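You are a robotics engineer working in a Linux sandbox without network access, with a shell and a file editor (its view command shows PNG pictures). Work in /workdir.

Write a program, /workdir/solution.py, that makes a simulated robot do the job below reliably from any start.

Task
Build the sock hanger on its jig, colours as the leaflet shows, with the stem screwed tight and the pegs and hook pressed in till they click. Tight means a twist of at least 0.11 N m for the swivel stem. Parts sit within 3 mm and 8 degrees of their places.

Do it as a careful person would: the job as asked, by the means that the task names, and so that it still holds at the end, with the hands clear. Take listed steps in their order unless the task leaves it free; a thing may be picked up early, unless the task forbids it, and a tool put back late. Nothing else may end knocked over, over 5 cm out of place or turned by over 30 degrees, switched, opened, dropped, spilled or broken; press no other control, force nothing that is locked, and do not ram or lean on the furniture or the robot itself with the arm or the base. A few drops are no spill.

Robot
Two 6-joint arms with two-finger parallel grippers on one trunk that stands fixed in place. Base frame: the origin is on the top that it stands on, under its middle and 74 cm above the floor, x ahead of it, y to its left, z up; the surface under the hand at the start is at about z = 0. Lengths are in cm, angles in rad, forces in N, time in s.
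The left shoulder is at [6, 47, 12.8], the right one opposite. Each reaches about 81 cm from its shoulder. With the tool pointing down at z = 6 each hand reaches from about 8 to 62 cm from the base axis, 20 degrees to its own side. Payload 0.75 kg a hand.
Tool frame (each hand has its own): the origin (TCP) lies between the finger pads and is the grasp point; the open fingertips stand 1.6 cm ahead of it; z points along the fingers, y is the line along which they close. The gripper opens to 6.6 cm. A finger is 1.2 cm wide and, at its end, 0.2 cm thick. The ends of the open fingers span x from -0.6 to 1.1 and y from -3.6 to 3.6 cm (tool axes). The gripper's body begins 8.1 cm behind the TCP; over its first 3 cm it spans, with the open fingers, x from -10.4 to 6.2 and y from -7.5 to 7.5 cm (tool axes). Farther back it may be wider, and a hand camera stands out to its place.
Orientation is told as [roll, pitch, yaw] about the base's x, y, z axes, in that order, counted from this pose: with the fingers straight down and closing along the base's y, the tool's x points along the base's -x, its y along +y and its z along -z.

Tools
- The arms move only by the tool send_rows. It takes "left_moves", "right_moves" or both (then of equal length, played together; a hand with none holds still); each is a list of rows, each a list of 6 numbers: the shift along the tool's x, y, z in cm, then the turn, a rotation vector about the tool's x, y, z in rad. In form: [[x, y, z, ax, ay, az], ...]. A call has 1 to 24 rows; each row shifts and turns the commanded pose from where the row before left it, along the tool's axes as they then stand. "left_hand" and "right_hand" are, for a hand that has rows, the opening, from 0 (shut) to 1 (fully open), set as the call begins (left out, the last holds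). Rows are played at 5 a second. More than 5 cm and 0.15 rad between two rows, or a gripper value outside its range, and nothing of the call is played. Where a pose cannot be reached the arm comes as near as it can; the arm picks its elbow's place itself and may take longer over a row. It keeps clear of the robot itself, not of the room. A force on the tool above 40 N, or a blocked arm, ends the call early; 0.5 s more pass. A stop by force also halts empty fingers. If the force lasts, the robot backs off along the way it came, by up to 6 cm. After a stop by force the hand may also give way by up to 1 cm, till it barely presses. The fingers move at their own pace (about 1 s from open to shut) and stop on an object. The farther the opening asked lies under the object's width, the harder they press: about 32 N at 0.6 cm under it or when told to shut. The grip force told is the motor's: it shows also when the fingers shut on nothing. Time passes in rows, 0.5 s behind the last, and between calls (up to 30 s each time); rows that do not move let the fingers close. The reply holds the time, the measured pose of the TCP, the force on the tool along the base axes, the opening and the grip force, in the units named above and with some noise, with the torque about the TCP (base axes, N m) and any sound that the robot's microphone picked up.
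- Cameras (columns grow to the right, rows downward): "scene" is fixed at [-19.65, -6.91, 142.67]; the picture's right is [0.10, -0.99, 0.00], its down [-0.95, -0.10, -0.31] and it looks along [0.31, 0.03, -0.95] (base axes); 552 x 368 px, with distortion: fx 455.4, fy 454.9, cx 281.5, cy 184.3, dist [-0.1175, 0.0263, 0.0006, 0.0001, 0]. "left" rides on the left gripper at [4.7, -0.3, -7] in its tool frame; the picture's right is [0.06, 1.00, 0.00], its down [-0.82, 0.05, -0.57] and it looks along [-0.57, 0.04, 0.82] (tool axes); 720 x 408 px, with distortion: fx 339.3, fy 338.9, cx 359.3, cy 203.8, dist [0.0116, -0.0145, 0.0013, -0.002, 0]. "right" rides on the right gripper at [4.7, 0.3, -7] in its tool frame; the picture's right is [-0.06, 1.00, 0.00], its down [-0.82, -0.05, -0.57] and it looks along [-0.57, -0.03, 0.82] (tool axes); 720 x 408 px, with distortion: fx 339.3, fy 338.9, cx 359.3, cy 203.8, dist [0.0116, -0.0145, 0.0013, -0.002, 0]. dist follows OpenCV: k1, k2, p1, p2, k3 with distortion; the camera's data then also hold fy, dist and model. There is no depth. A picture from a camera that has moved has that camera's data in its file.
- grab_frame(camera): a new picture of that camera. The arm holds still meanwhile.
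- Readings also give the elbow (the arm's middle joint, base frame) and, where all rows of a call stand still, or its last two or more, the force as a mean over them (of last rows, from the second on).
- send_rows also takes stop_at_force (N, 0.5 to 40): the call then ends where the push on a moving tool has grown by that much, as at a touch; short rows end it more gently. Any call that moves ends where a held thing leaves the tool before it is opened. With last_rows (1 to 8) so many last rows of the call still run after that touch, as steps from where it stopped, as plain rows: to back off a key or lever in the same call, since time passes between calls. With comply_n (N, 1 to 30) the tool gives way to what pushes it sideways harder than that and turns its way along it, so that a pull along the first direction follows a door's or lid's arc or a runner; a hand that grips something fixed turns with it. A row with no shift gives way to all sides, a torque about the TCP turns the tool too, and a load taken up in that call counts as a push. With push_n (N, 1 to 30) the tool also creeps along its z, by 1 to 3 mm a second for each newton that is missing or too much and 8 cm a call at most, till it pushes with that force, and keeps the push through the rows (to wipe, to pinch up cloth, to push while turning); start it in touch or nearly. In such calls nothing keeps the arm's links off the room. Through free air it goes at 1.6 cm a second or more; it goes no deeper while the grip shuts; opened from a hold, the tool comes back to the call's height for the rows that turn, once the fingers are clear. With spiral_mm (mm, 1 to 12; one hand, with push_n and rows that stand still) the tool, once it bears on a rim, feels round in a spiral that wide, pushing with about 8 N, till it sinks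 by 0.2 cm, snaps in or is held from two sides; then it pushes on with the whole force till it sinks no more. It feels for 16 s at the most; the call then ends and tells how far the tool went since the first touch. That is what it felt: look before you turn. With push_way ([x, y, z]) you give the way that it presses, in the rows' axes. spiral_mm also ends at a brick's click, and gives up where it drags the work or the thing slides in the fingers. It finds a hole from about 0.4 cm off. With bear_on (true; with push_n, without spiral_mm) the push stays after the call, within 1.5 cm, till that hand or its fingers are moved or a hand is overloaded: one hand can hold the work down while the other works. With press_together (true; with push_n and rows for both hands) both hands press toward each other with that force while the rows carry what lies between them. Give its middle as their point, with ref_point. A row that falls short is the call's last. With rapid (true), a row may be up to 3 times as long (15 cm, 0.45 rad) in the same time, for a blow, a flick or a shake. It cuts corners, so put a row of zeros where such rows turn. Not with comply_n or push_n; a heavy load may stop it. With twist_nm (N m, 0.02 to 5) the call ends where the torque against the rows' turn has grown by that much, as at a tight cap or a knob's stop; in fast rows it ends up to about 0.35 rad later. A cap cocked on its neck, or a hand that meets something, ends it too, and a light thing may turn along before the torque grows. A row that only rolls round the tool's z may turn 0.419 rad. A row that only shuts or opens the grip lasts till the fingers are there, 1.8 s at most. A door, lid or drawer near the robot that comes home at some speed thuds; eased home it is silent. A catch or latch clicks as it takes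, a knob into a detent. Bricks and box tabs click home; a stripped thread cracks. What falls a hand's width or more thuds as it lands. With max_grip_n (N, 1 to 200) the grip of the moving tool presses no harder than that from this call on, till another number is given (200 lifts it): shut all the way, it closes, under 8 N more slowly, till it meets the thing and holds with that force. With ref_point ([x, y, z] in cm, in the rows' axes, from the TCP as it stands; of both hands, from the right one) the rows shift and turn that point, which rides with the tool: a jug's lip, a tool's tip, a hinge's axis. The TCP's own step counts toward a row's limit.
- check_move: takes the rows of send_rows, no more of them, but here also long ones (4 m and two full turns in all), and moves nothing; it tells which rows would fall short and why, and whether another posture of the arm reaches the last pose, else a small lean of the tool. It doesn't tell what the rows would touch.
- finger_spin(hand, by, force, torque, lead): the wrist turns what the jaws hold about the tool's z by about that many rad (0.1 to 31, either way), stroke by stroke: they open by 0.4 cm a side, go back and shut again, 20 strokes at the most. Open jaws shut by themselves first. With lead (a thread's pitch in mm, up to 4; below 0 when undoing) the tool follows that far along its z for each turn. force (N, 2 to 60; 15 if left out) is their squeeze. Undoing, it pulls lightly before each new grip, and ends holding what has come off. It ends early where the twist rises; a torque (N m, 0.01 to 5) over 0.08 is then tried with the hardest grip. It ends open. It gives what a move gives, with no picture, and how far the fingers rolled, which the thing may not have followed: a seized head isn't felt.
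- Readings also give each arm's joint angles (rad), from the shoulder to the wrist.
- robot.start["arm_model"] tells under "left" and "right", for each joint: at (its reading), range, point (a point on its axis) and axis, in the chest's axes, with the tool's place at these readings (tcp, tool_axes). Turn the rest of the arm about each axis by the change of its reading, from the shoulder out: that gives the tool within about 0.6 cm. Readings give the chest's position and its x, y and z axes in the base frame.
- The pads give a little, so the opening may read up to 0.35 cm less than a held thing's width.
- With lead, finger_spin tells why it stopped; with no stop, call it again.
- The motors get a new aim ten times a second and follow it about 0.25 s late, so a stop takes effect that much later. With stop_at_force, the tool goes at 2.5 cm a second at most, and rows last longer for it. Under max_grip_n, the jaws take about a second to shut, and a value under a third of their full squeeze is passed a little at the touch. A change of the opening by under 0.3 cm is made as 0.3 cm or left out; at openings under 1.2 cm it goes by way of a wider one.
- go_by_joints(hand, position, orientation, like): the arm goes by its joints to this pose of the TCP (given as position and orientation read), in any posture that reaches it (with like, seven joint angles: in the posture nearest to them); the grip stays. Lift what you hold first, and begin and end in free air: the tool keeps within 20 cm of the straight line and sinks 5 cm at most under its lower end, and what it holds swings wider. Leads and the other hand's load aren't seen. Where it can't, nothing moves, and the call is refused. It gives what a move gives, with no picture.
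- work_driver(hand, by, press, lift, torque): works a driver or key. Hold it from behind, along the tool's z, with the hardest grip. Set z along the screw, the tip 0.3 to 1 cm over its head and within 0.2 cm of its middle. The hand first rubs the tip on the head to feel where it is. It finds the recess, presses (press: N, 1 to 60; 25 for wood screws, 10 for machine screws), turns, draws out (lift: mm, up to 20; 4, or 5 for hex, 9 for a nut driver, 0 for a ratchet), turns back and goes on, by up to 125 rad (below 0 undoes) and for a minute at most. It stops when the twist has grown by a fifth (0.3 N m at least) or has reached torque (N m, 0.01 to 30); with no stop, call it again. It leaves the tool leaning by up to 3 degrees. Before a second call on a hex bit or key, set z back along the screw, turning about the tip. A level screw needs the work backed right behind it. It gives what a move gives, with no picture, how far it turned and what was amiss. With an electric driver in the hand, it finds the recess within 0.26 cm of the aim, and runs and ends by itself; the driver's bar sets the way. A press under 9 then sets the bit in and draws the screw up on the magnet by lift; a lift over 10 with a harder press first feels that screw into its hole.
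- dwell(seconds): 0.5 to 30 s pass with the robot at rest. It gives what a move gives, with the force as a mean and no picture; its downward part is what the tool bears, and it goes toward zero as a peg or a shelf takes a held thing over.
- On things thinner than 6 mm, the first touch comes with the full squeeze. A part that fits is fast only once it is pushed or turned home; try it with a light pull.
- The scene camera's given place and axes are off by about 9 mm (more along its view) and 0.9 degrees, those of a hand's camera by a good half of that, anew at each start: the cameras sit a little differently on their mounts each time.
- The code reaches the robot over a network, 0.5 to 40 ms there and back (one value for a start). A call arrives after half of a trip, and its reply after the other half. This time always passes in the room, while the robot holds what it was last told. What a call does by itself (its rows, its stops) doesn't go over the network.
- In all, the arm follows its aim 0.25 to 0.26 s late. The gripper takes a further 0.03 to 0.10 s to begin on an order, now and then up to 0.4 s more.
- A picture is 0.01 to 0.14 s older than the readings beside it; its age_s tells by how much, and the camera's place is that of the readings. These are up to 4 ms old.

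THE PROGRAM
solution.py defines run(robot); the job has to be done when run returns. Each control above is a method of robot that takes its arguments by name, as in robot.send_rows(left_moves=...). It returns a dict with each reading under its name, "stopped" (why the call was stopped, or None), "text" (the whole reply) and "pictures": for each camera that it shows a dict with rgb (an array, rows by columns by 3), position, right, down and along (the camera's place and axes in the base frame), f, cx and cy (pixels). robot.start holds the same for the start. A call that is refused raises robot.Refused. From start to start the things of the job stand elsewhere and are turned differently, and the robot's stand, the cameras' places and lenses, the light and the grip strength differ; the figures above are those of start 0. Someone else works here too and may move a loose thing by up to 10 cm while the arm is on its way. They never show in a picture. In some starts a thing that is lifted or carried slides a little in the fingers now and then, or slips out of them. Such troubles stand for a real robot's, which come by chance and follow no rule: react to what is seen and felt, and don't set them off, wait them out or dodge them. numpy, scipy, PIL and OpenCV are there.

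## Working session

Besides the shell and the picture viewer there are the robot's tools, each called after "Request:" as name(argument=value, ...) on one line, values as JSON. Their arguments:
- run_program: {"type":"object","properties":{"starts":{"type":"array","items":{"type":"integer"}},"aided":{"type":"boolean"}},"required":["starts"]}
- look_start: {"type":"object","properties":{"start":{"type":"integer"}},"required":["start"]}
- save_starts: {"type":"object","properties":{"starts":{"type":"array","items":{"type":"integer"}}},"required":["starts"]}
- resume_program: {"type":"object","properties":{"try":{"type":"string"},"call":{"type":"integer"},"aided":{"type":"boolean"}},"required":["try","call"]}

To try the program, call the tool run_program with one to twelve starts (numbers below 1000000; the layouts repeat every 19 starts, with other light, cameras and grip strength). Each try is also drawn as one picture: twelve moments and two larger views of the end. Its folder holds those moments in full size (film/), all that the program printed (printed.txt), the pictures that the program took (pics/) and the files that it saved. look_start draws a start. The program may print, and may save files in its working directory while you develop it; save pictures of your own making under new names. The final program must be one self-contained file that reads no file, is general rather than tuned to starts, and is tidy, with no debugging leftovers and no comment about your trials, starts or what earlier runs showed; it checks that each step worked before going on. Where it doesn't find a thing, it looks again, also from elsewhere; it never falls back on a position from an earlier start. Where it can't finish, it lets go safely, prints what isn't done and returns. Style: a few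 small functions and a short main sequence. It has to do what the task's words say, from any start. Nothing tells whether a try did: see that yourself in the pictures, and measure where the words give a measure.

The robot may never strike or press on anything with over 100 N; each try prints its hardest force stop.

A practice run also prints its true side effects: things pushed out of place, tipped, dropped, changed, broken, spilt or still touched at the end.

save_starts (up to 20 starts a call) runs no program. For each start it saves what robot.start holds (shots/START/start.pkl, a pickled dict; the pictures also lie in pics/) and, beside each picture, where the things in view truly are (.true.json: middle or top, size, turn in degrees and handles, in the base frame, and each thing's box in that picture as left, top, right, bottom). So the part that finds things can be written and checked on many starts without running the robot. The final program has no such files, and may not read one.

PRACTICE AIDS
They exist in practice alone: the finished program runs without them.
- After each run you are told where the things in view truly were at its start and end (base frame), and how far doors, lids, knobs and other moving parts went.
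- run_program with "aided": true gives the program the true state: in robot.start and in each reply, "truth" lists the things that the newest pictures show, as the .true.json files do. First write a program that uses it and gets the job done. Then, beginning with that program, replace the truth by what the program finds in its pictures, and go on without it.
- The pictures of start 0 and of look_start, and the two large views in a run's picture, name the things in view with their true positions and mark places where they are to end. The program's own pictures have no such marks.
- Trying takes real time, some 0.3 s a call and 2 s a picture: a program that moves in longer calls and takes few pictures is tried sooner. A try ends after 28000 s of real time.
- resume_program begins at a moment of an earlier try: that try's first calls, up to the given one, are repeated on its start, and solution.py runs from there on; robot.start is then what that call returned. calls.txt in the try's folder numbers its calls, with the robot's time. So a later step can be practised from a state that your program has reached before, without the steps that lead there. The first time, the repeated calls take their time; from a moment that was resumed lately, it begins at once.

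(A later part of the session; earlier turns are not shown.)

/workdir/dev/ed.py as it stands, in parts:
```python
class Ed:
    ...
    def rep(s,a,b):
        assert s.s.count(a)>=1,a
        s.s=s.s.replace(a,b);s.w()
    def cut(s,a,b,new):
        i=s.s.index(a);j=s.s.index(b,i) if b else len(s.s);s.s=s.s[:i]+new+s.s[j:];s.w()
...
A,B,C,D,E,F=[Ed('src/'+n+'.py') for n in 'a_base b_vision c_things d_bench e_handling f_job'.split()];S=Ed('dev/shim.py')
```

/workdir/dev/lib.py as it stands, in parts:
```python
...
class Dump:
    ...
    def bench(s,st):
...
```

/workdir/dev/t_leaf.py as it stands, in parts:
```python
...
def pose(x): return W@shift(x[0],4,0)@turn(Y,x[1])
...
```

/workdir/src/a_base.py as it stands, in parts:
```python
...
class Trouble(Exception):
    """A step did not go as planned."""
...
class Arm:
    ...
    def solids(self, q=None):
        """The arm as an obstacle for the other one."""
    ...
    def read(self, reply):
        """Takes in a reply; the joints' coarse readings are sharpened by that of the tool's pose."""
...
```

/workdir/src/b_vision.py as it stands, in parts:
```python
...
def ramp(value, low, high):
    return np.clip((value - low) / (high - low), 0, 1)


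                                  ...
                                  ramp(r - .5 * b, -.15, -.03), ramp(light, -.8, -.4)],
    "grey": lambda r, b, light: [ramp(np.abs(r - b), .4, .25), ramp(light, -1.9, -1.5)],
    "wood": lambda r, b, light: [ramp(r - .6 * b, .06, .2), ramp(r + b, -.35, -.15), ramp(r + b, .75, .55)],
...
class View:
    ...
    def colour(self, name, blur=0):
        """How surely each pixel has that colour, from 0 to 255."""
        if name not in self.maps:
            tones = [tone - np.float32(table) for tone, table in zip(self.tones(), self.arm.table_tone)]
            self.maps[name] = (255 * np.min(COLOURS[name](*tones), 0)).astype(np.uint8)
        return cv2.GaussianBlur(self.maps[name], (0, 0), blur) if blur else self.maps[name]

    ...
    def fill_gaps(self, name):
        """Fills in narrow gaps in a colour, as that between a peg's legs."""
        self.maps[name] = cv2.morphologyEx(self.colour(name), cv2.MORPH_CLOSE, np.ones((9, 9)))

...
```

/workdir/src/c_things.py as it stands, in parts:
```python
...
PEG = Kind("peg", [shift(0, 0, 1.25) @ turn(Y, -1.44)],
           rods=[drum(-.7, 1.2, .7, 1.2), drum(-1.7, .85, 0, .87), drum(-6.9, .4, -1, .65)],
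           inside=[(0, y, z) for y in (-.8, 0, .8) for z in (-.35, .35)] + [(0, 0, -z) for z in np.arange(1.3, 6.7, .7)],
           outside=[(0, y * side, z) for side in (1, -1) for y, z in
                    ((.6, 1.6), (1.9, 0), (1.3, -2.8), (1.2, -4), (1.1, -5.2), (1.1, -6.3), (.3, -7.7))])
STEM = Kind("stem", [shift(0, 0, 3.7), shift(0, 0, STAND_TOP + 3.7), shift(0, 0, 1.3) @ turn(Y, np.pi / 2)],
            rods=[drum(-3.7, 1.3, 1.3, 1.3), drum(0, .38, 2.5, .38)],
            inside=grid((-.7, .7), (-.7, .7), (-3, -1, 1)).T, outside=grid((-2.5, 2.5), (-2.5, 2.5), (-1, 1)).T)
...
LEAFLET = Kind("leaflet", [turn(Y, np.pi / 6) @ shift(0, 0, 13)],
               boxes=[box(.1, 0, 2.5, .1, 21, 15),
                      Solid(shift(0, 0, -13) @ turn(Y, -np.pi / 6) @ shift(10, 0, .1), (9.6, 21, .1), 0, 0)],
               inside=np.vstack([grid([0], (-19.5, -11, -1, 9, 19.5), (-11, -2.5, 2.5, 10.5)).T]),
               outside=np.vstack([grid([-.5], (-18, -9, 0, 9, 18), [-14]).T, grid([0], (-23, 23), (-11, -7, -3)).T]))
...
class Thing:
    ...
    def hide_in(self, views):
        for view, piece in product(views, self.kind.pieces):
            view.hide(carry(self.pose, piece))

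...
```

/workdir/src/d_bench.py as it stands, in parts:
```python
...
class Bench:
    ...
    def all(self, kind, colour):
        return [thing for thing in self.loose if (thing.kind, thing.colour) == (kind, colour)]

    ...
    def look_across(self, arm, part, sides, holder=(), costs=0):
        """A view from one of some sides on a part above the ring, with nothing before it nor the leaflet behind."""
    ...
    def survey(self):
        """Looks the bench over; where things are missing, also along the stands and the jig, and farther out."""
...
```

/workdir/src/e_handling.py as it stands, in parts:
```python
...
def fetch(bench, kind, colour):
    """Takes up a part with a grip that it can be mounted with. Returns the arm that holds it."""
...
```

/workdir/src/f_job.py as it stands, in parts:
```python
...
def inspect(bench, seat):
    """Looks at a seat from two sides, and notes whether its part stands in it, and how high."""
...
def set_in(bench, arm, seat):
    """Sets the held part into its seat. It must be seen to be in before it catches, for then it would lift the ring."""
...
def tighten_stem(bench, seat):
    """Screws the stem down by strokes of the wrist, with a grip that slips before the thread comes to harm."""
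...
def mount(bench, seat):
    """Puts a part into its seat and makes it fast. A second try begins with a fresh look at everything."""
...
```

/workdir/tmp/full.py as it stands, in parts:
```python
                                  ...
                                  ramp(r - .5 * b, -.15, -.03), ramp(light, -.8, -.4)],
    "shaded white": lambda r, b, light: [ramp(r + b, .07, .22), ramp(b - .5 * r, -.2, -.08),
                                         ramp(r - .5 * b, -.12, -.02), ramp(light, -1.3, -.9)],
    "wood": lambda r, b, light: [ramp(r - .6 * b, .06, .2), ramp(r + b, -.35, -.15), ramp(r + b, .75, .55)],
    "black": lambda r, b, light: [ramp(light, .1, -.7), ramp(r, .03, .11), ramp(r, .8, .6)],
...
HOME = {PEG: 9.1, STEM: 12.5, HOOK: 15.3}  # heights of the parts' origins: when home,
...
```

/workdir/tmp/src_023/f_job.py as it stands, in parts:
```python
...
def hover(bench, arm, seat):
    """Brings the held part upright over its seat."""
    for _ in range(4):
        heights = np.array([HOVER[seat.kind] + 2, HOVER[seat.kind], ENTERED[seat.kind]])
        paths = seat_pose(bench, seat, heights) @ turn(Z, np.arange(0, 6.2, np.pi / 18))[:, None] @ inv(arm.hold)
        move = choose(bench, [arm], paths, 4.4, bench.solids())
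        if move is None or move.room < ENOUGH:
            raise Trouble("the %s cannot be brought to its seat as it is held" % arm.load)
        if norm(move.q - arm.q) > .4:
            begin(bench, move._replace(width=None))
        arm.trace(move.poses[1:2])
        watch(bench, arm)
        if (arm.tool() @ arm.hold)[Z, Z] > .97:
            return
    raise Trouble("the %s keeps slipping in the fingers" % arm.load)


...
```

```bash
cd /workdir && cat src/d_bench.py src/e_handling.py
```

```text
# ---------------------------------------------------------------- the bench

WALLS = [box(82, 0, 50, 10, 90, 50), box(30, 67, 50, 90, 10, 50), box(30, -67, 50, 90, 10, 50),
         Solid(shift(-2, 0, 50), (0, 0, 50), 6, 0)]
TABLE = box(30, 0, -5, 90, 90, 5)
UNSEEN = [box(45, 0, 8, 37, 50, 9), box(70, 0, 14, 15, 40, 14)]  # kept clear of till the things are found
PARK = np.array([.15, -.35, 1.55, 0, 1.7, 0])
WANTED = [(STEM, "black", 1), (HOOK, "blue", 1), (STAND, "wood", 2), (LEAFLET, "white", 1),
          (PEG, "red", 4), (PEG, "yellow", 4), (PEG, "white", 4)]
AROUND = np.arange(0, 6.2, np.pi / 4)


def cameras(target, azimuths, tilts, distances, rolls=np.arange(-3, 3.2, .4)):
    """Poses of a camera that looks at a point."""
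    azimuth, tilt, distance, roll = grid(azimuths, tilts, distances, rolls)
    return shift(target) @ turn(Z, azimuth) @ turn(Y, tilt) @ shift(0, 0, distance) @ turn(X, np.pi) @ turn(Z, roll)


class Bench:
    """The two arms, and what is known of the things between them."""

    def __init__(self, robot):
        self.robot, self.arms = robot, [Arm(robot, "left"), Arm(robot, "right")]
        self.fixed = [Thing(FOOT, None, shift(6, 47, 0)), Thing(FOOT, None, shift(6, -47, 0)),
                      Thing(MAST, None, shift(-2, 0, 0))]
        self.ring, self.loose, self.unseen = None, [], UNSEEN
        self.placed, self.begun = {}, None  # the parts on the ring, by their seats; and the seat last worked on
        self.move, self.failed = None, []  # the move last begun, and those that led to trouble
        for arm in self.arms:
            view = View(robot.start["pictures"][arm.side], arm)
            arm.mount, arm.table_tone = view.mount, view.table_tone()

    def other(self, arm):
        return self.arms[arm is self.arms[0]]

    def things(self):
        return self.fixed + list(self.placed.values()) + self.loose

    def all(self, kind, colour):
        return [thing for thing in self.loose if (thing.kind, thing.colour) == (kind, colour)]

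    def solids(self, but=()):
        return WALLS + self.unseen + [solid for thing in self.things() if thing not in but for solid in thing.solids()]

    def go(self, arm, q, width=None):
        arm.travel(q, [TABLE, *self.solids(), *self.other(arm).solids()], width)

    def park(self, *arms):
        for arm in arms:
            if np.abs(arm.q - PARK).max() > .15:
                self.go(arm, PARK)

    def picture(self, arm):
        return View(self.robot.grab_frame(camera=arm.side)["pictures"][arm.side], arm)

    def postures(self, arm, poses, also=()):
        """The postures that put the arm's camera at the poses; NaN unless they are well clear of everything."""
        q, solids = arm.joints(poses @ inv(arm.mount)), [TABLE, *self.solids(), *self.other(arm).solids(), *also]
        able = np.flatnonzero(np.isfinite(q[:, 0]))
        q[able[clearance(arm.balls(q[able], OPEN), solids) < 2.5]] = np.nan
        return q

    def look(self, arm, poses, costs=0, also=()):
        """A view from the best of some camera poses, in a list that is empty if none can be reached."""
        q = self.postures(arm, poses, also)
        costs = costs + .1 * norm(q - arm.q, axis=1)
        if np.isnan(costs).all():
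            return []
        self.go(arm, q[np.nanargmin(costs)], OPEN)
        return [self.picture(arm)]

    def look_across(self, arm, part, sides, holder=(), costs=0):
        """A view from one of some sides on a part above the ring, with nothing before it nor the leaflet behind."""
        points = carry(part.pose, part.kind.balls[[0, len(part.kind.balls) // 2, -1], :3])
        points[:, Z] = np.maximum(points[:, Z], RING_TOP + 1)
        poses = cameras(points.mean(0), sides, (.85, 1, 1.15), (18, 22, 27))

        def blocked(solids, shares):
            spots = np.linspace(*shares, 12)[:, None] * (at(poses)[:, None, None] - points[:, None]) + points[:, None]
            return np.mean(clearance(np.insert(spots, 3, 0, -1), solids) < 0, 1)
        costs = np.repeat(costs + 0 * sides, len(poses) // len(sides))
        costs += 3 * blocked([*self.solids([part]), *(solid._replace(pad=.3) for solid in holder[3:6])], (.1, .9))
        costs += blocked(self.all(LEAFLET, "white")[0].solids(2.5), (0, -1.8))
        return self.look(arm, poses, costs + .03 * norm(at(poses) - points[0], axis=1) + .5 * poses[:, Z, Z] ** 2, holder)

    def look_down(self, spots):
        views = []
        for arm in self.arms:
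            self.park(self.other(arm))
            mine = [spot for spot in spots if (spot[Y] > 0) == (arm.sign > 0)]
            while mine:
                mine.sort(key=lambda spot: -norm(spot - at(arm.tool())[:2]))
                views += self.look(arm, cameras([*mine.pop(), 0], AROUND[::2], (0, .15, .3), (33, 37)))
        return views

    def find_things(self, views):
        """Finds everything anew. Returns how many things are missing."""
        self.loose, missing = [], 0
        for view in views:
            view.uncover()
        for thing in self.things():
            thing.hide_in(views)
        for kind, colour, count in WANTED:
            count -= sum((part.kind, part.colour) == (kind, colour) for part in self.placed.values())
            self.loose += find(views, kind, colour, count)
            missing += count - len(self.all(kind, colour))
        return missing

    def survey(self):
        """Looks the bench over; where things are missing, also along the stands and the jig, and farther out."""
        self.loose, self.unseen = [], UNSEEN
        views = self.look_down(grid((16, 31, 46), (-40, -27, -14, 14, 27, 40)).T)
        for arm in self.arms:
            views += self.look(arm, cameras([55, 8 * arm.sign, 8], (2.8, 3.1, 3.4), (.5, .7, .9), (26, 31)))
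            self.park(arm)
        if self.find_things(views):
            edges = np.vstack([grid((-7, 7), (-9, 9), [0]).T, grid((-14, 14), [0], [0]).T])
            spots = [carry(stand.pose, edges) for stand in self.all(STAND, "wood")]
            spots.append(at(self.ring @ turn(Z, AROUND) @ shift(16, 0, 0)))
            views += self.look_down(np.vstack(spots)[:, :2])
            if self.find_things(views):
                views += self.look_down(np.vstack([grid((24, 40, 56), (-50, 50)).T, grid([57], (-33, -17, 17, 33)).T]))
                self.find_things(views)
        if len(self.all(STAND, "wood")) < 2 or not self.all(LEAFLET, "white"):
            raise Trouble("the stands and the leaflet were not all found")
        self.unseen = []

    def check(self, view):
        """Brings what is known into line with a new view."""
        for thing in self.things():
            if thing in self.loose:
                match, seen = thing.match([view])
                if thing.kind is not PEG and thing.lacks(view) > (.5 if len(thing.kind.balls) else .15):
                    raise Trouble("the %s is not where it was" % thing)
                if thing.kind is PEG and seen > .3 and (seen > .8 or match < .5 * seen):
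                    self.loose.remove(thing)
                    continue
                if seen > .5:
                    thing.refine([view], FLAT)
            thing.hide_in([view])
        for kind, colour, count in WANTED[-3:]:
            count -= sum((part.kind, part.colour) == (kind, colour) for part in self.placed.values())
            known, found = self.all(kind, colour), find([view], kind, colour, count)
            self.loose = [thing for thing in self.loose if thing not in known[count - len(found):]] + found


def varied(postures, count):
    """So many of the postures, as unlike each other as can be."""
    postures = postures[np.isfinite(postures[:, 0])]
    chosen = [postures[0]]
    for _ in range(count):
        apart = norm((postures[:, None] - chosen) * [2, 2, 2, 1, 1, .4], axis=-1).min(1)
        chosen.append(postures[apart.argmax()])
    return sorted(chosen[1:], key=lambda q: q[5])


def locate_ring(bench):
    """The ring's rough pose."""
    for arm in bench.arms:
        arm.settle()
        bench.go(arm, PARK, OPEN)
        arm.table_tone = bench.picture(arm).table_tone()
    for x, y in ((35, 0), (27, 8), (27, -8), (43, 8), (43, -8)):
        arm = bench.arms[y < 0]
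        bench.park(bench.other(arm))
        for view in bench.look(arm, cameras([x, y, 8], AROUND, (.1, .3, .5), [35])):
            ring = find_ring(view, shift(x, y, 0), 20, np.arange(-.75, .8, .15))
            if ring is not None:
                return shift(0, 0, -ring[Z, 3]) @ ring
    raise Trouble("the ring was not found")


def calibrate(bench):
    """Looks at the ring from many postures, to learn its pose and the errors of the arms' readings."""
    ring, sightings, misses = locate_ring(bench), [], []
    for arm in bench.arms:
        bench.park(bench.other(arm))
        poses = cameras(at(ring) + 8 * UP, AROUND, (.1, .4, .7), (22, 27, 33), np.arange(-3, 3.2, .7))
        for q in varied(bench.postures(arm, poses), 10):
            bench.go(arm, q, OPEN)
            view = bench.picture(arm)
            rough = find_ring(view, ring, 7, (-.08, 0, .08))
            camera = None if rough is None else camera_by_ring(view, rough)
            if camera is not None:
                sightings.append((view, camera))
                ring, misses = solve_errors(bench.arms, ring, sightings)
    if np.sum(np.less(misses, 8)) < 16:
        raise Trouble("the views of the ring do not agree")
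    bench.ring = ring
    bench.fixed.append(Thing(JIG, None, ring))


# ---------------------------------------------------------------- taking parts up and laying them down

Move = namedtuple("Move", "score room arm q poses width part hold")
Grip = namedtuple("Grip", "along opening tilts skews")  # along: how far below the part's origin; angles in degrees
APPROACH = shift(0, 0, -np.array([10, 6.5, 4, 2, 0]))
AMPLE, ENOUGH = .8, .3  # room round the hand
BENT = 1.05  # an arm whose elbow is straighter than this is hard to steer
MOUNTING_GRIPS = {PEG: Grip(0, 3.3, (50, 57, 64, 70), [0]), STEM: Grip(0, 4.4, (26, 36, 50, 65), [0]),
                  HOOK: Grip(0, 4.2, (26, 36, 50, 65), [0])}
ANY_TILT = (-112, -97, -82, -67, -52, 52, 67, 82, 97, 112)
FREEING_GRIPS = [Grip(0, 3.2, ANY_TILT, [0]),
                 *(Grip(along, 2.2, ANY_TILT, (-30, -15, 0, 15, 30)) for along in (2.4, 3.6, 4.8))]


def best(moves):
    return max(filter(None, moves), key=lambda move: move.score, default=None)


def choose(bench, arms, paths, width, solids, costs=0, part=None, holds=None, loaded=False):
    """Of some paths for a hand, the one with the most room less its cost; None if no arm can follow any."""
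    shape, moves, steps = hand(width), [], paths.shape[1] - loaded
    lowest = (paths[:, -1, Z, :3] @ shape[:, :3].T - shape[:, 3]).min(1) + paths[:, -1, Z, 3]
    for arm in arms:
        q, around = arm.joints(paths), [*solids, *bench.other(arm).solids(PARK)]
        able = np.flatnonzero((np.abs(np.diff(q, axis=1)) < .5).all((1, 2)) & (lowest > .13))
        price = costs + .04 * norm(q[:, 0] - arm.q, axis=1) + 1.2 * np.maximum(BENT - q[..., 2].min(1), 0)
        price += .4 * sum(norm(q[:, 0] - move.q, axis=1) < .4 for move in bench.failed if move.arm is arm)
        rooms, checked = np.full(len(q), AMPLE), np.zeros(len(q), int)
        while len(able):  # only the paths that may still win are checked further, from their ends back
            top = able[np.argsort((price - rooms)[able])[:60]]
            if checked[top[0]] == steps:
                k = top[0]
                hold = None if holds is None else holds[k]
                moves.append(Move(rooms[k] - price[k], rooms[k], arm, q[k, 0], paths[k], width, part, hold))
                break
            top = top[checked[top] < steps]
            checked[top] += 1
            balls = arm.balls(q[top, -checked[top]], width, loaded)
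            rooms[top] = np.minimum(rooms[top], clearance(balls, around, AMPLE))
    return best(moves)


def plan_grasp(bench, part, grip):
    spins = np.arange(0, 6.2, np.pi / (2 if part.kind is HOOK else 18))
    spin, tilt, skew, depth = grid(spins, np.radians(grip.tilts), np.radians(grip.skews), (.9, 1.2))
    holds = shift(.2, 0, depth) @ turn(Y, np.pi + tilt) @ turn(Z, spin) @ shift(0, 0, grip.along)
    spot = shift(at(part.pose @ shift(0, 0, -grip.along)))
    tools = spot @ turn(Z, skew) @ inv(spot) @ part.pose @ inv(holds)
    good = tools[:, Z, Z] < -.7 + .3 * (part.pose[Z, Z] > .9)
    costs = .5 * (depth - .9) + .3 * np.abs(skew) + .8 * np.abs(tools[:, Z, Y]) + .3 * tools[:, Z, Z] + .1 * np.abs(tilt)
    solids = bench.solids([part]) + part.solids(-.8)
    return choose(bench, bench.arms, tools[good, None] @ APPROACH, grip.opening, solids, costs[good], part, holds[good])


def plan_push(bench, peg):
    """A stroke of the shut fingertips that slides a peg along what hems it in, out into the open."""
    pegs = [thing for thing in bench.loose if thing.kind is PEG]
    walls = bench.solids(pegs)
    heading, stroke = grid(np.r_[-1.6:-.3:.3, -.2:.25:.1, .4:1.7:.3], (4, 7, 10, 13))
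    ways = shift(at(peg.pose)) @ turn(Z, heading + np.arctan2(-peg.pose[Y, Z], -peg.pose[X, Z]))
    steps = np.linspace(0, 1, 8)[:, None, None] * stroke[:, None] * ways[:, :3, X]
    rooms = clearance(carry_balls(shift(steps + .3 * UP) @ peg.pose, peg.kind.balls), walls)
    gain = clearance(np.c_[at(peg.pose) + steps[-1], 0 * stroke][:, None], walls, 4) + 2 * rooms[-1]
    free = np.flatnonzero(rooms.min(0) > min(rooms[0, 0], 0) - .25)
    k, facing, lean, rake = grid(free, AROUND[::2], np.arange(-.6, .7, .15), (-.3, 0, .3))
    k = k.astype(int)
    starts = ways[k] @ shift(-1.6 - .8 * np.abs(np.sin(heading[k])) - .5 * np.abs(np.cos(facing)), 0, -.55)
    tools = starts @ turn(X, lean) @ turn(Y, np.pi + rake) @ turn(Z, facing) @ shift(-.2, 0, -TIP)
    strokes = shift(np.array([.4, .75, 1.1])[:, None] * steps[-1][k, None]) @ tools[:, None]
    good = clearance(carry_balls(tools, hand(0)[:2 * len(FINGER)]), [s for other in pegs for s in other.solids()]) > .15
    paths = np.concatenate([tools[:, None] @ APPROACH, strokes], 1)
    costs = (.01 * stroke - .08 * gain)[k] + .1 * np.hypot(lean, rake)
    return choose(bench, bench.arms, paths[good], 0, walls, costs[good], peg)


def plan_pick(bench, parts):
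    """What to do first to get one of the parts, and with which move: take it, or free a peg, or push one out."""
    pegs = [part for part in parts if part.kind is PEG]
    beside = [thing for thing in bench.loose if thing.kind is PEG and thing not in parts and
              any(clearance(carry_balls(thing.pose, PEG.balls), part.solids()) < 2.5 for part in parts)]
    options = []
    for action, moves in (("take", (plan_grasp(bench, part, MOUNTING_GRIPS[part.kind]) for part in parts)),
                          ("free", (plan_grasp(bench, peg, grip) for peg in pegs for grip in FREEING_GRIPS)),
                          ("push", (plan_push(bench, peg) for peg in pegs)),
                          ("free", (plan_grasp(bench, peg, grip) for peg in beside for grip in FREEING_GRIPS))):
        move = best(moves)
        if move and move.room > ENOUGH:
            return action, move
        options += [(action, move)] if move and move.room > -ENOUGH else []
    if not options:
        raise Trouble("the part cannot be reached" if parts else "the part was not found")
    return max(options, key=lambda option: option[1].room)


def begin(bench, move):
    bench.move = move
    bench.park(bench.other(move.arm))
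    bench.go(move.arm, move.q, move.width)


def aim(bench, kind, colour):
    """Brings a hand to the start of the best move, looks from there and plans anew, till the plan stands."""
    for looks in range(7):
        action, move = plan_pick(bench, bench.all(kind, colour))
        stands = looks and norm((move.q - move.arm.q)[:5]) < .25
        begin(bench, move if stands else move._replace(width=max(move.width, 3.3)))
        if stands:
            return action, move
        bench.check(bench.picture(move.arm))
    raise Trouble("the looks at the %s %s do not agree" % (colour, kind.name))


def close_on(move):
    """Goes in from the start of a move and grips its part."""
    arm = move.arm
    try:
        arm.trace(move.poses[1:3], .3)
        arm.trace(move.poses[3:], .15)
        arm.grip(0)
        if arm.width < .3:
            raise Trouble("the fingers missed the %s" % move.part)
    except Trouble:
        back_out(move)
        raise
    arm.load, arm.hold = move.part, move.hold


def back_out(move):
    move.arm.load = None
    move.arm.grip(move.width)
    move.arm.slide(move.poses[0])


def take(bench, move):
    """Grips the part and draws it clear."""
    close_on(move)
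    bench.loose.remove(move.part)
    way_out = plan_lift(bench, move.arm)
    if way_out is None or way_out.room < -.5:
        back_out(move)
        raise Trouble("the %s cannot be lifted" % move.part)
    move.arm.trace(way_out.poses[[2, 4]], .45)
    move.arm.slide(way_out.poses[-1])


def plan_lift(bench, arm):
    """A move that raises what has been gripped, first drawing it sideways if something overhangs it."""
    tool = arm.tool()
    heading, pull, back, twist = grid(np.arange(0, 6.2, np.pi / 8), (0, 1, 2.5, 4, 6), (0, .5, 1), (-.6, -.3, 0, .3, .6))
    aside = pull[:, None] * np.c_[np.cos(heading), np.sin(heading), 0 * pull]
    rise = UP - back[:, None] * (UP + tool[:3, Z])
    steps = [shift(at(tool) + up * rise + share * aside) @ turn(Z, share * twist) @ shift(-at(tool))
             for up, share in ((0, 0), (1, .3), (2, .7), (3, 1), (4.5, 1), (6, 1), (7.5, 1), (10, 1))]
    costs = .03 * pull + .1 * back + .2 * np.abs(twist)
    paths = np.stack(steps, 1) @ tool
    return choose(bench, [arm], paths, arm.width, bench.solids(), costs, loaded=range(1, len(steps)))


def lay_down(bench, arm):
    """Lays the held part on a free spot of the table, where it is easy to take again."""
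    part, grip = arm.load, MOUNTING_GRIPS[arm.load.kind]
    x, y, yaw = grid(np.arange(12, 56, 3), np.arange(-45, 46, 3), AROUND)
    rests = shift(x, y, .1) @ turn(Z, yaw) @ part.kind.rests[0]
    again = rests @ turn(Z, np.pi) @ inv(shift(.2, 0, .9) @ turn(Y, np.pi + np.radians(grip.tilts[1])))
    good = clearance(carry_balls(rests, part.kind.balls), bench.solids()) > 2.9
    good &= np.isfinite(arm.joints(again[:, None] @ APPROACH)).all((1, 2))
    rests, again = rests[good], again[good]
    costs = .015 * norm(at(rests) - at(arm.tool()), axis=1) - .3 * clearance(carry_balls(again, hand(4)), bench.solids())
    k, spin, pitch = grid(np.argsort(costs)[:40], np.arange(0, 6.2, np.pi / 12), (0, .15, .4, .8))
    foot = shift(part.kind.balls[part.kind.balls[:, Z].argmin(), :3])
    tools = rests[k.astype(int)] @ foot @ turn(Y, pitch) @ inv(foot) @ turn(Z, spin) @ inv(arm.hold)
    costs = costs[k.astype(int)] + 2 * np.abs(tools[:, Z, Y]) + 4 * pitch + .3 * tools[:, Z, Z]
    paths = shift(0, 0, np.array([10, 5, 1.5, 0])) @ tools[:, None]
    move = choose(bench, [arm], paths, grip.opening, bench.solids(), costs)
    if move is None:
        raise Trouble("no place was found to lay the %s down" % part)
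    begin(bench, move._replace(width=None))
    with suppress(Trouble):
        arm.trace(move.poses[2:], .25)
    bench.loose.append(let_go(arm))
    arm.slide(move.poses[0])


def let_go(arm):
    """Opens the fingers. Returns the part, with the pose that it was left in."""
    part, part.pose = arm.load, arm.tool() @ arm.hold
    arm.grip(MOUNTING_GRIPS[part.kind].opening)
    arm.load = None
    return part


def push(move):
    arm = move.arm
    try:
        arm.trace(move.poses[1:5], .15)
        arm.trace(move.poses[5:], .3)
    finally:
        arm.slide(arm.tool() @ APPROACH[0])
    move.part.pose = shift(.85 * (at(move.poses[-1]) - at(move.poses[4]))) @ move.part.pose


def fetch(bench, kind, colour):
    """Takes up a part with a grip that it can be mounted with. Returns the arm that holds it."""
    for _ in range(8):
        action, move = aim(bench, kind, colour)
        if action == "push":
            push(move)
            for view in bench.look_down([at(move.part.pose)[:2]]):
                bench.check(view)
            continue
        take(bench, move)
        if action == "take":
            return move.arm
        lay_down(bench, move.arm)
    raise Trouble("no %s %s could be got free" % (colour, kind.name))
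```

```bash
cd /workdir && cat src/f_job.py; cat dev/shim.py; cat dev/ed.py; cat dev/build.sh
```

```text
# ---------------------------------------------------------------- building the hanger

Seat = namedtuple("Seat", "kind colour x y")
HOME = {PEG: 9.1, STEM: 12.5, HOOK: 15.3}  # heights of the parts' origins: when home,
ENTERED = {PEG: 12.7, STEM: 13.1, HOOK: 15.8}  # when set in far enough to be let go,
DIPPED = {PEG: 14.2, STEM: 13.3, HOOK: 16.0}  # when in but not yet caught,
HOVER = {PEG: 16.7, STEM: 15.3, HOOK: 17.9}  # and when clear above their seats
TIGHT = .2  # N m as read: the twist asked for, and the wrist's own friction


def seat_pose(bench, seat, height):
    return bench.ring @ shift(seat.x, seat.y, height)


def read_leaflet(bench):
    """The parts' seats in the leaflet's order, with the colours that its view from above gives the eyes."""
    sheet = bench.all(LEAFLET, "white")[0].pose @ shift(0, -15.1, -6.05) @ turn(Y, -np.pi / 2)
    x, y, scale = grid(*[np.arange(-3, 3, .15)] * 2, (.34, .354, .37))
    places = sheet @ shift(x, y, 0) @ (np.eye(4) * np.c_[scale, scale, 0 * scale, 1 + 0 * scale][:, None])
    for arm in sorted(bench.arms, key=lambda arm: norm(arm.shoulder - at(sheet))):
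        bench.park(bench.other(arm))
        facing = np.arctan2(sheet[Y, Z], sheet[X, Z])
        for view in bench.look(arm, cameras(at(sheet), facing + np.array([-.3, 0, .3]), (.6, .8, 1), (17, 20, 24))):
            match = ring_match(view, places, 1.5)
            eyes = carry(places[match.argmax()], EYES)
            red, yellow = (evidence([view], colour, eyes, 1.5)[0].reshape(3, 4).mean(1) for colour in ("red", "yellow"))
            colours = np.where(red > .3, "red", np.where(yellow > .3, "yellow", "white")).tolist()
            if match.max() > .25 and len(set(colours)) == 3:
                pegs = [Seat(PEG, colours[k // 4], x, y) for k, (x, y, _) in enumerate(EYES)]
                return pegs + [Seat(STEM, "black", 0, 0), Seat(HOOK, "blue", 0, 0)]
    raise Trouble("the leaflet could not be read")


def watch(bench, arm, backdrop):
    """Measures with the other hand's camera how the part lies in the fingers, where it can only slide and swing."""
    part, tool, view = arm.load, arm.tool(), bench.picture(backdrop.arm)
    view.keep_new(part.colour, backdrop)
    view.fill_gaps(part.colour)
    for points in arm.fingers():
        view.hide(points)
    x, z, swing = grid(*[np.arange(-1.2, 1.3, .15)] * 2, np.arange(-1.2, 1.25, .05))
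    poses = tool @ shift(at(arm.hold)) @ shift(x, 0, z) @ turn(Y, swing) @ shift(-at(arm.hold)) @ arm.hold
    shade, seen = evidence([view], part.colour, carry(poses, part.kind.body))
    part.pose = poses[np.argmax((shade - .5 * seen).mean(1) - .02 * np.hypot(x, z) - .03 * np.abs(swing))]
    part.refine([view], (.3, 0, .3, 0, .1, 0), tool, (2.5, 1.3))
    shade, seen = evidence([view], part.colour, carry(part.pose, part.kind.body))
    if shade.sum() < .55 * seen.sum() or seen.mean() < .1:
        raise Trouble("the %s is not seen in the fingers" % part)
    arm.hold = inv(tool) @ part.pose


def inspect(bench, seat):
    """Looks at a seat from two sides, and notes whether its part stands in it, and how high."""
    views, part = [], Thing(seat.kind, seat.colour, seat_pose(bench, seat, ENTERED[seat.kind]))
    bench.placed[seat] = part
    for arm in bench.arms:
        bench.park(bench.other(arm))
        views += bench.look_across(arm, part, arm.sign * np.arange(.3, 2.5, .2))
    height, spin = grid(np.arange(HOME[seat.kind] - .4, ENTERED[seat.kind] + 1.5, .1), np.arange(0, 6.2, np.pi / 12))
    poses = seat_pose(bench, seat, height) @ turn(Z, spin)
    part.pose = poses[part.match(views, poses)[0].argmax()]
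    part.refine(views, (.1, .1, .3, .02, .02, .2))
    if part.match(views)[0] < .4:
        del bench.placed[seat]


def upright(bench, seat, pose, height):
    """The pose, turned as little as can be, that stands upright over the seat."""
    righted = from_row(np.r_[0, 0, 0, np.cross(pose[:3, Z], UP)]) @ pose
    return shift(at(seat_pose(bench, seat, height)) - at(righted)) @ righted


def holding(bench, arm, seat, height):
    """The tool's pose that holds its part upright over the seat."""
    return upright(bench, seat, arm.tool() @ arm.hold, height) @ inv(arm.hold)


def come_near(bench, arm, seat):
    """Brings the held part near its seat, and the other hand's camera to the side. Returns that camera's view."""
    heights = np.array([HOVER[seat.kind], ENTERED[seat.kind]])
    paths = seat_pose(bench, seat, heights) @ turn(Z, np.arange(0, 6.2, np.pi / 18))[:, None] @ inv(arm.hold)
    paths = np.concatenate([shift(0, 0, 3) @ paths[:, :1] @ shift(0, 0, -6), paths], 1)
    move = choose(bench, [arm], paths, 4.4, bench.solids(), loaded=True)
    if move is None or move.room < ENOUGH:
        raise Trouble("the %s cannot be brought to its seat as it is held" % arm.load)
    begin(bench, move._replace(width=None))
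    tool, askew = move.poses[1], np.tile(np.arange(-1.2, 1.3, .2), 2)
    sides = np.arctan2(tool[Y, Y], tool[X, Y]) + np.repeat([0, np.pi], len(askew) // 2) + askew
    arm.load.pose = tool @ arm.hold
    for view in bench.look_across(bench.other(arm), arm.load, sides, arm.solids(arm.joints(tool)), askew ** 2):
        arm.trace([tool], .3)
        return view
    raise Trouble("the %s cannot be looked at" % arm.load)


def off_seat(bench, part, seat):
    """How far the part's axis strays from its seat's."""
    return norm(carry(inv(seat_pose(bench, seat, 0)) @ part.pose, part.kind.balls[:, :3] * UP)[:, :2], axis=1).max()


def set_in(bench, arm, seat):
    """Sets the held part into its seat. It must be seen to be in before it catches, for then it would lift the ring."""
    part = arm.load
    for _ in range(4):
        backdrop = come_near(bench, arm, seat)
        watch(bench, arm, backdrop)
        if part.pose[Z, Z] < .97:
            continue
        poses = [holding(bench, arm, seat, height) for height in np.linspace(HOVER[seat.kind], DIPPED[seat.kind], 3)]
        with suppress(Trouble):
            arm.trace(poses[:1], .2)
            arm.trace(poses[1:], .15)
        with suppress(Trouble):
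            watch(bench, arm, backdrop)
            if off_seat(bench, part, seat) < .6 and part.pose[Z, 3] < DIPPED[seat.kind] + .6:
                break
        arm.slide(poses[0], .6)
    else:
        raise Trouble("the %s does not go into its seat" % part)
    with suppress(Trouble):
        arm.trace([shift(0, 0, ENTERED[seat.kind] - DIPPED[seat.kind]) @ poses[-1]], .25)
    leave(bench, arm, seat)


def leave(bench, arm, seat):
    """Lets go of the part in its seat, and takes the hand away."""
    bench.placed[seat] = let_go(arm)
    heading, rise, back = grid(AROUND, (1, 3), (2.5, 4))
    away = shift(np.cos(heading) * .3, np.sin(heading) * .3, rise) @ arm.tool() @ shift(0, 0, -back)
    steps = np.linspace(0, 1, 4)[:, None, None] * to_row(inv(arm.tool()) @ away)
    paths = arm.tool() @ np.stack([from_row(step) for step in steps], 1)
    move = choose(bench, [arm], paths, arm.width, bench.solids(), -.02 * (rise + back))
    if move:
        arm.slide(move.poses[-1])


def press_peg(bench, seat):
    """Presses a peg home with the shut fingertips."""
    peg = bench.placed[seat]
    facing, lean, roll = grid(AROUND, (0, .15, .3, .45), AROUND)
    tools = turn(Z, facing) @ turn(Y, np.pi - lean) @ turn(Z, roll) @ shift(-.2, 0, -TIP)
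    corners = carry(tools, grid((-.42, .82), (-.6, .6), [TIP]).T)
    weights = np.exp(-corners[..., 2:] / .05)
    tools = shift(-(weights * corners).sum(1) / weights.sum(1)) @ tools  # with the place that touches at the origin
    heights = np.array([peg.pose[Z, 3] + 3, peg.pose[Z, 3] + .8, HOME[PEG]]) + .7
    move = choose(bench, bench.arms, seat_pose(bench, seat, heights) @ tools[:, None], .8, bench.solids([peg]), 2 * lean)
    if move is None or move.room < ENOUGH:
        raise Trouble("the %s cannot be reached from above" % peg)
    begin(bench, move)
    move.arm.trace(move.poses[1:2], .15)
    try:
        move.arm.press(move.poses[2])
    finally:
        move.arm.slide(move.poses[0])


def press_hook(bench, seat):
    """Grips the hook where it stands on the stem, and presses it home."""
    hook = bench.placed[seat]
    move = plan_grasp(bench, hook, MOUNTING_GRIPS[HOOK])
    if move is None or move.room < ENOUGH:
        raise Trouble("the hook cannot be reached on the stem")
    arm = move.arm
    begin(bench, move)
    close_on(move)
    try:
        arm.press(holding(bench, arm, seat, HOME[HOOK]))
    finally:
        leave(bench, arm, seat)


def stroke(bench, arm, seat, squeeze):
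    """Winds the open hand back, grips the stem and turns it on. Returns whether it is tight."""
    roll = -arm.sign * np.eye(6)[5]
    arm.follow([arm.q - (arm.q @ roll + 2.6) * roll])
    arm.trace([upright(bench, seat, arm.tool() @ turn(Y, np.pi), HOME[STEM] + 1.1) @ turn(Y, np.pi)], .12)
    try:
        arm.grip(0, max_grip_n=squeeze)
        if abs(arm.width - 2.5) > .3:
            raise Trouble("the stem is not between the fingers")
        with suppress(Stopped):
            arm.play([arm.aim + 5 * roll], twist_nm=TIGHT - .05)
        arm.play(arm.aim + np.array([.05, .1, .15, .15])[:, None] * roll)
        return abs(arm.reply[arm.side + "_ft_torque"][Z]) > TIGHT
    finally:
        arm.grip(4.2, max_grip_n=200)


def tighten_stem(bench, seat):
    """Screws the stem down by strokes of the wrist, with a grip that slips before the thread comes to harm."""
    paths = seat_pose(bench, seat, HOME[STEM] + np.array([5, 3, 1.1])) @ (turn(Z, AROUND) @ turn(Y, np.pi))[:, None]
    move = choose(bench, bench.arms, paths, 4.2, bench.solids([bench.placed[seat]]))
    if move is None:
        raise Trouble("the stem cannot be reached from above")
    begin(bench, move)
    move.arm.trace(move.poses[1:])
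    try:
        tight = any(stroke(bench, move.arm, seat, squeeze) for squeeze in (22, 22, 22, 22, 22, 26, 30))
    finally:
        move.arm.slide(shift(0, 0, 4) @ move.arm.tool())
    if not tight:
        raise Trouble("the stem does not come tight")


def mount(bench, seat):
    """Puts a part into its seat and makes it fast. A second try begins with a fresh look at everything."""
    if bench.begun == seat:
        inspect(bench, seat)
        bench.survey()
    bench.begun = seat
    if seat not in bench.placed:
        arm = fetch(bench, seat.kind, seat.colour)
        set_in(bench, arm, seat)
        leave(bench, arm, seat)
    if seat.kind is PEG:
        return press_peg(bench, seat)
    if seat.kind is STEM:
        tighten_stem(bench, seat)
    inspect(bench, seat)
    if seat not in bench.placed or abs(bench.placed[seat].pose[Z, 3] - HOME[seat.kind]) > .35:
        raise Trouble("the %s is not seen to be home" % seat.kind.name)


def prepare(bench):
    """Finds the ring and the things round it. Returns the seats, in the leaflet's order."""
    if bench.ring is None:
        calibrate(bench)
    bench.survey()
    return read_leaflet(bench)


def clear_hands(bench):
    """Lays down what the hands still hold, and parks them."""
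    for arm in bench.arms:
        if arm.load:
            arm.grip(0)
            if arm.width > .3:
                lay_down(bench, arm)
        arm.load = None
    bench.park(*bench.arms)


def persist(bench, step, *details, tries=5):
    """Does a step; after trouble, clears the hands and tries again."""
    for attempt in range(tries):
        try:
            if attempt:
                clear_hands(bench)
            return step(bench, *details)
        except (Trouble, bench.robot.Refused) as trouble:
            print("Trouble:", trouble)
            bench.failed += [bench.move] if bench.move else []
    raise Trouble("given up after %d tries" % tries)


def run(robot):
    bench, todo = Bench(robot), None
    try:
        todo = persist(bench, prepare)
        while todo:
            persist(bench, mount, todo[0])
            todo.pop(0)
        print("The hanger is built.")
    except Trouble as trouble:
        left = ", ".join("%s %s" % (seat.colour, seat.kind.name) for seat in todo) if todo else "the whole hanger"
        print("Not done (%s): %s" % (trouble, left))
    with suppress(Trouble):
        persist(bench, clear_hands, tries=2)


# ======== dev shim
import pickle as _pk, time as _tm, traceback as _tb
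np.set_printoptions(linewidth=220, suppress=True, precision=2)
_F = open('log.txt', 'w', buffering=1); _D = dict(views=[], calls=0, depth=0, bench=None, truth=[], events=[], last={})
def _log(*a): print(' ' * _D['depth'] + ' '.join(str(x) for x in a), file=_F)
def _fmt(x):
    if isinstance(x, Move): return 'Move(%s room %.2f score %.2f w%s to %s z%s q%s %s)' % (x.arm.side, x.room, x.score, x.width, at(x.poses[-1]), x.poses[-1][:3, 2], x.q, _fmt(x.part))
    if isinstance(x, Thing): return '%s@%s%s' % (x, at(x.pose), x.pose[:3, 2])
    if isinstance(x, Arm): return x.side
    if isinstance(x, Bench): return ''
    if isinstance(x, Seat): return '%s %s(%.1f,%.1f)' % (x.colour, x.kind.name, x.x, x.y)
    if isinstance(x, Kind): return x.name
    if isinstance(x, View): return 'view%d' % x.n
    if isinstance(x, (tuple, list)): return '[' + ' '.join(_fmt(y) for y in x[:5]) + ']'
    if isinstance(x, np.ndarray) and x.size > 8: return 'arr'
    return str(x)
def _W():
    b = _D['bench']; r = [t for t in _D['ring0']]
    return b.ring @ inv(shift(r[0], r[1], 0)) if r and b.ring is not None else np.eye(4)
def _err(t):
    mid = {'peg': -3.1, 'stem': -.6, 'hook': 3.2, 'stand': -3.1}.get(t.kind.name)
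    T = [x for x in _D['truth'] if x['name'].endswith(t.kind.name)]
    if mid is None or not T: return ''
    c = at(inv(_W()) @ t.pose @ shift(0, 0, mid)); x = min(T, key=lambda x: norm(x['centre'] - c))
    return 'TRUE-EST %s tilt %s/%.0f' % (x['centre'] - c, x['tilt'], np.degrees(np.arccos(t.pose[2, 2].clip(-1, 1)))) if norm(x['centre'] - c) < 8 else 'TRUE?'
def _state():
    b = _D['bench']; f = lambda t: (t.kind.name, t.colour, t.pose)
    return dict(loose=[f(t) for t in b.loose], placed=[(k.x, k.y, *f(t)) for k, t in b.placed.items()], ring=b.ring, unseen=bool(b.unseen),
                arms={a.side: dict(q=a.q, aim=a.aim, sag=a.sag, width=a.width, errors=a.errors, table_tone=a.table_tone, mount=a.mount, hold=a.hold, load=a.load and f(a.load)) for a in b.arms})
def _wrap(owner, name, after=None):
    f = getattr(owner, name) if owner else globals()[name]
    def g(*a, **k):
        _log('>', name, *[_fmt(x) for x in a], 'call', _D['calls'], 'ev', len(_D['events'])); _D['depth'] += 1; t = _tm.process_time()
        _D['events'].append(dict(name=name, call=_D['calls'], view=len(_D['views']), state=_state(), args=[_fmt(x) for x in a]))
        try: r = f(*a, **k)
        except Exception as e:
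            _D['depth'] -= 1; _log('!!', name, repr(e)[:200]); raise
        _D['depth'] -= 1; x = after(r, *a) if after else ''
        if r is not None or x: _log('<', name, '' if r is None else _fmt(r), x or '', 'cpu %.1f' % (_tm.process_time() - t))
        return r
    setattr(owner, name, g) if owner else globals().__setitem__(name, g)
def _list(r, b, *a): return ''.join('\n' + ' ' * 12 + _fmt(t) for t in b.loose)
for _n in 'calibrate read_leaflet mount fetch take lay_down push hover set_in leave press_peg tighten_stem stroke clear_hands'.split(): _wrap(None, _n)
_wrap(None, 'plan_pick', lambda r, *a: _err(r[1].part)); _wrap(Bench, 'survey', _list); _wrap(Bench, 'find_things'); _wrap(Bench, 'check', lambda r, b, v: str([len(b.all(PEG, c)) for c in ('red', 'white', 'yellow')]))
_wrap(None, 'watch', lambda r, b, a: '%s hold %s %s %s' % (_fmt(a.load), at(a.hold), a.hold[:3, 2], _err(a.load))); _wrap(Arm, 'press')
_wrap(None, 'inspect', lambda r, b, s: _fmt(b.placed[s]) + ' ' + _err(b.placed[s]) if s in b.placed else 'EMPTY'); _wrap(None, 'plan_lift', lambda r, b, a: str(at(r[-1]) - at(r[0])))
_m = Thing.match
def _match(self, views, poses=None):
    r = _m(self, views, poses)
    if poses is None and _D['events'][-1]['name'] in ('watch', 'inspect'): _log('match', self, '%.2f seen %.2f' % r)
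    return r
Thing.match = _match
_pic = Bench.picture
def _picture(self, arm):
    v = _pic(self, arm); v.n = len(_D['views']); _log('pic', v.n, arm.side, 'call', _D['calls'], at(v.pose))
    _D['views'].append(dict(v.__dict__, rgb=cv2.imencode('.jpg', v.rgb, [1, 97, cv2.IMWRITE_JPEG_SAMPLING_FACTOR, cv2.IMWRITE_JPEG_SAMPLING_FACTOR_444])[1], clear=None, maps={}, arm=arm.side, width=arm.width, truth=_D['truth'], call=_D['calls'])); return v
Bench.picture = _picture
_sl = Arm.slide
def _slide(self, goal, *a, **k):
    try: return _sl(self, goal, *a, **k)
    finally: _log('   miss', at(self.tool()) - at(goal))
Arm.slide = _slide
class _Robot:
    def __init__(s, r): s.r, s.start, s.Refused = r, r.start, r.Refused
    def seen(s, r):
        _D['calls'] += 1
        if r.get('pictures') and 'truth' in r:
            _D['truth'] = r['truth']
            for t in r['truth']:
                if t['name'] == 'hanger ring' and not _D['ring0']: _D['ring0'] = t['centre']
        return r
    def grab_frame(s, **k): return s.seen(s.r.grab_frame(**k))
    def send_rows(s, **k):
        r = s.seen(s.r.send_rows(**k)); side = 'left' if 'left_moves' in k else 'right'; a = _D['bench'].arms[side == 'right']; a.read(r)
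        _log(' .', _D['calls'], r['time_s'], side[0], len(k[side + '_moves']), at(a.tool()), 'F', r[side + '_wrist_force'], 'Tz', r[side + '_ft_torque'][2], 'w', r[side + '_width'], r[side + '_grasp_force'], 'q', a.q[3:], ('HEARD %s' % r['heard']) if r.get('heard') else '', ('STOP ' + r['stopped']) if r['stopped'] else '')
        odd = [l for l in r['text'].split('\n') if l.strip() and not l.startswith(('time_s', 'left_', 'right_', 'left joints', 'right joints', 'chest', 'heard', 'stops so', 'stopped'))]
        if odd: _log('TEXT', odd)
        return r
_init = Bench.__init__
def _binit(self, robot):
    _D['bench'] = self; _D['ring0'] = []; _init(self, robot)
    if globals().get('_SETUP'): _SETUP(self)
Bench.__init__ = _binit
_run = run
def run(robot):
    t = _tm.time()
    try: _run(_Robot(robot))
    except Exception: _log(_tb.format_exc()); print(_tb.format_exc()[-700:])
    finally:
        _pk.dump(dict(views=_D['views'], events=_D['events'], state=_state(), W=_W()), open('dump.pkl', 'wb'))
        print('calls', _D['calls'], 'pics', len(_D['views']), 'real %.0f cpu %.0f' % (_tm.time() - t, _tm.process_time()))
class Ed:
    def __init__(s,p): s.p='/workdir/'+p;s.s=open(s.p).read()
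    def rep(s,a,b):
        assert s.s.count(a)>=1,a
        s.s=s.s.replace(a,b);s.w()
    def cut(s,a,b,new):
        i=s.s.index(a);j=s.s.index(b,i) if b else len(s.s);s.s=s.s[:i]+new+s.s[j:];s.w()
    def w(s): open(s.p,'w').write(s.s)
A,B,C,D,E,F=[Ed('src/'+n+'.py') for n in 'a_base b_vision c_things d_bench e_handling f_job'.split()];S=Ed('dev/shim.py')
#!/bin/sh
# dev build: sh dev/build.sh [extra files]; final build: sh dev/build.sh final
cd /workdir
if [ "$1" = final ]; then cat src/[a-y]_*.py > solution.py; else cat src/[a-y]_*.py dev/shim.py "$@" > solution.py; fi
python -m py_compile solution.py && wc -l solution.py
```

```bash
cd /workdir && cat > /tmp/e1.py <<'EOF'
exec(open('/workdir/dev/ed.py').read())
E.rep("loaded=range(1, len(steps)))","loaded=True)")
F.rep("4.4, bench.solids(), loaded=True)","4.4, bench.solids())")
B.rep('''    "grey": lambda''','''    "shaded white": lambda r, b, light: [ramp(r + b, .07, .22), ramp(b - .5 * r, -.2, -.08),
                                         ramp(r - .5 * b, -.12, -.02), ramp(light, -1.3, -.9)],
    "grey": lambda''')
F.rep('''        views += bench.look_across(arm, part, arm.sign * np.arange(.3, 2.5, .2))
''','''        views += bench.look_across(arm, part, arm.sign * np.arange(.3, 2.5, .2))
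    for view in views:
        view.maps["white"] = view.colour("shaded white")
        view.fill_gaps(part.colour)
    bench.all(LEAFLET, "white")[0].hide_in(views)
''')
F.cut("def mount(bench, seat):","def prepare",'''def mount(bench, seat):
    """Puts a part into its seat and makes it fast. A second try begins with a fresh look at everything."""
    if bench.begun == seat:
        inspect(bench, seat)
        bench.survey()
    else:
        bench.begun, bench.sounds[:] = seat, []
    if seat not in bench.placed:
        set_in(bench, fetch(bench, seat.kind, seat.colour), seat)
    if seat.kind is STEM:
        tighten_stem(bench, seat)
        inspect(bench, seat)
        if seat not in bench.placed or abs(bench.placed[seat].pose[Z, 3] - HOME[STEM]) > .35:
            raise Trouble("the stem is not seen to be home")
    elif not bench.sounds:
        (press_peg if seat.kind is PEG else press_hook)(bench, seat)
    if seat.kind is not STEM and not bench.sounds:
        raise Trouble("the %s did not click" % bench.placed[seat])


''')
EOF
python /tmp/e1.py; grep -n "clicked" src/*; cat dev/ol.sh dev/lg.sh; cat dev/x2.py | head -60
```

```text
src/a_base.py:147:        self.clicked = False
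src/a_base.py:245:            self.clicked |= any(word in str(self.reply.get("heard")) for word in ("snap", "click"))
src/a_base.py:288:        """Pushes straight down to the goal ever harder, eases off, and if nothing clicked tries afresh."""
src/a_base.py:295:                if self.clicked or short < -.5 or self.reply[self.side + "_wrist_force"][Z] > most:
src/a_base.py:299:            if self.clicked or abs(short) > .8:
#!/bin/sh
# short outline: one line per mount
for r in "$@"; do echo "== $r"; awk '
/^> mount/{printf "\n%s %s c%s:",$3,$4,$(NF-2)}
/^> clear_hands/{printf " [clear]"}
/> (take|push|lay_down|set_in|press_peg|tighten_stem|survey|stroke|inspect|leave) /{n=$2; printf " %s",n; if(n=="take"||n=="push") printf "(%s %s c%s)",substr($3,6,1),$5,$(NF-2)}
/> watch /{printf " w"}
/> press /{printf " P"}
/HEARD/{printf " *%s*",$NF}
/^ *!! /{m=$0; sub(/^ *!! [a-z_]+ /,"",m); if(m!=last) printf " !!{c%s %s}",c,substr(m,9,48); last=m}
$1=="."{c=$2; last=""}' /workdir/runs/$r/log.txt; echo; done
#!/bin/sh
# lg.sh RUN from to : log lines between two call numbers (all detail);  lg.sh RUN : outline
f=$(ls -d /workdir/runs/$1)/log.txt
if [ -z "$2" ]; then grep -vE '^ *(\. [0-9]+ |miss|pic |match |[a-z]+ (peg|stem|hook|stand|leaflet)@)' $f | sed 's/  */ /g' | cut -c1-${W:-170}
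else awk -v a=$2 -v b=$3 '$1=="."{c=$2} c>=a&&c<=b' $f | sed 's/  */ /g' | awk '$1=="miss"{printf " %s",$0;next}{printf "\n%s",substr($0,1,'${W:-170}')}'; echo; fi

def _band(arm,q):
    out=norm((at(arm.links(q)[2])+at(arm.links(q)[1])*1.0-2*arm.shoulder)[:2])/2
    return np.array([4,3+.19*out,6,2.5,2,3.5])*1e-3
def _followB(self, path, gain=.6, **options):
    start, way, aims = self.q, np.zeros(6), [];band=_band(self,path[-1])
    for before, q in zip([start, *path], path):
        way = np.clip(way + (q - before) / .002, -1, 1)
        aims.append(q + self.sag + band * way)
    self.play([*aims, aims[-1]], **options)
    lag, gone = self.aim - self.q - self.sag, norm((path[-1] - start)[:5])
    actual=np.sign(self.q-start) if gone<.15 else way
    change = np.where(np.abs(self.q - start) > .002, lag - band * actual, lag - lag.clip(-band, band))
    self.sag = self.sag + min(gain + gone, 1) * change
def _followC(self, path, **options):
    # Cartesian integrator on top of the friction feed-forward
    start, way, aims = self.q, np.zeros(6), [];band=_band(self,path[-1])
    for before, q in zip([start, *path], path):
        way = np.clip(way + (q - before) / .004, -1, 1)
        aims.append(q + self.sag + band * way)
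    self.play([*aims, aims[-1]], **options)
    gone = norm((path[-1] - start)[:5])
    self.sag = self.sag + min(.45 + gone, 1) * (path[-1]-self.q)
def _exp(robot):
    b=Bench(robot);rec=[];A=Arm.follow
    arm=b.arms[0];b.go(b.arms[1],PARK,OPEN)
    r=robot.r.go_by_joints(hand='left',position=arm.reply['left_position'],orientation=arm.reply['left_orientation'],like=arm.reply['left_joint angles'])
    _log(r['text']);arm.aim=arm.q;arm.read(r);_log('lag',(arm.aim-arm.q)*1e3)
    rng=np.random.default_rng(1)
    for k in range(15):
        el=(.65,.85,1.1,1.5,2.0)[k%5]
        while True:
            q0=np.array([rng.uniform(.5,1.1),rng.uniform(-.5,1.1),el,rng.uniform(-1,1),rng.uniform(.6,1.8),rng.uniform(-2,2)]);T=arm.tool(q0)
            if 23<T[2,3]<27 and T[2,2]<-.3 and T[0,3]<46 and arm.balls(q0,6.6)[:,2].min()>21 and np.isfinite(arm.joints(shift(0,0,2)@T)).all(): break
        for name,f in (('A',A),('B',_followB),('C',_followC)):
            Arm.follow=f
            arm.follow(arm.spaced([arm.q,q0+[-.3,-.4,.3,0,0,0],arm.joints(shift(0,0,2)@T)]))
            m=[at(arm.tool())-at(T)-2*UP]
            for i in range(5):
                try: arm.slide(T,np.clip(norm(at(arm.tool())-at(T))/3,.15,.6),stop_at_force=22)
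                except Trouble as e: _log(e)
                m.append(at(arm.tool())-at(T))
            rec.append((name,el,np.array(m),arm.sag.copy()))
    _pk.dump(rec,open('rec.pkl','wb'))
_run=_exp
```

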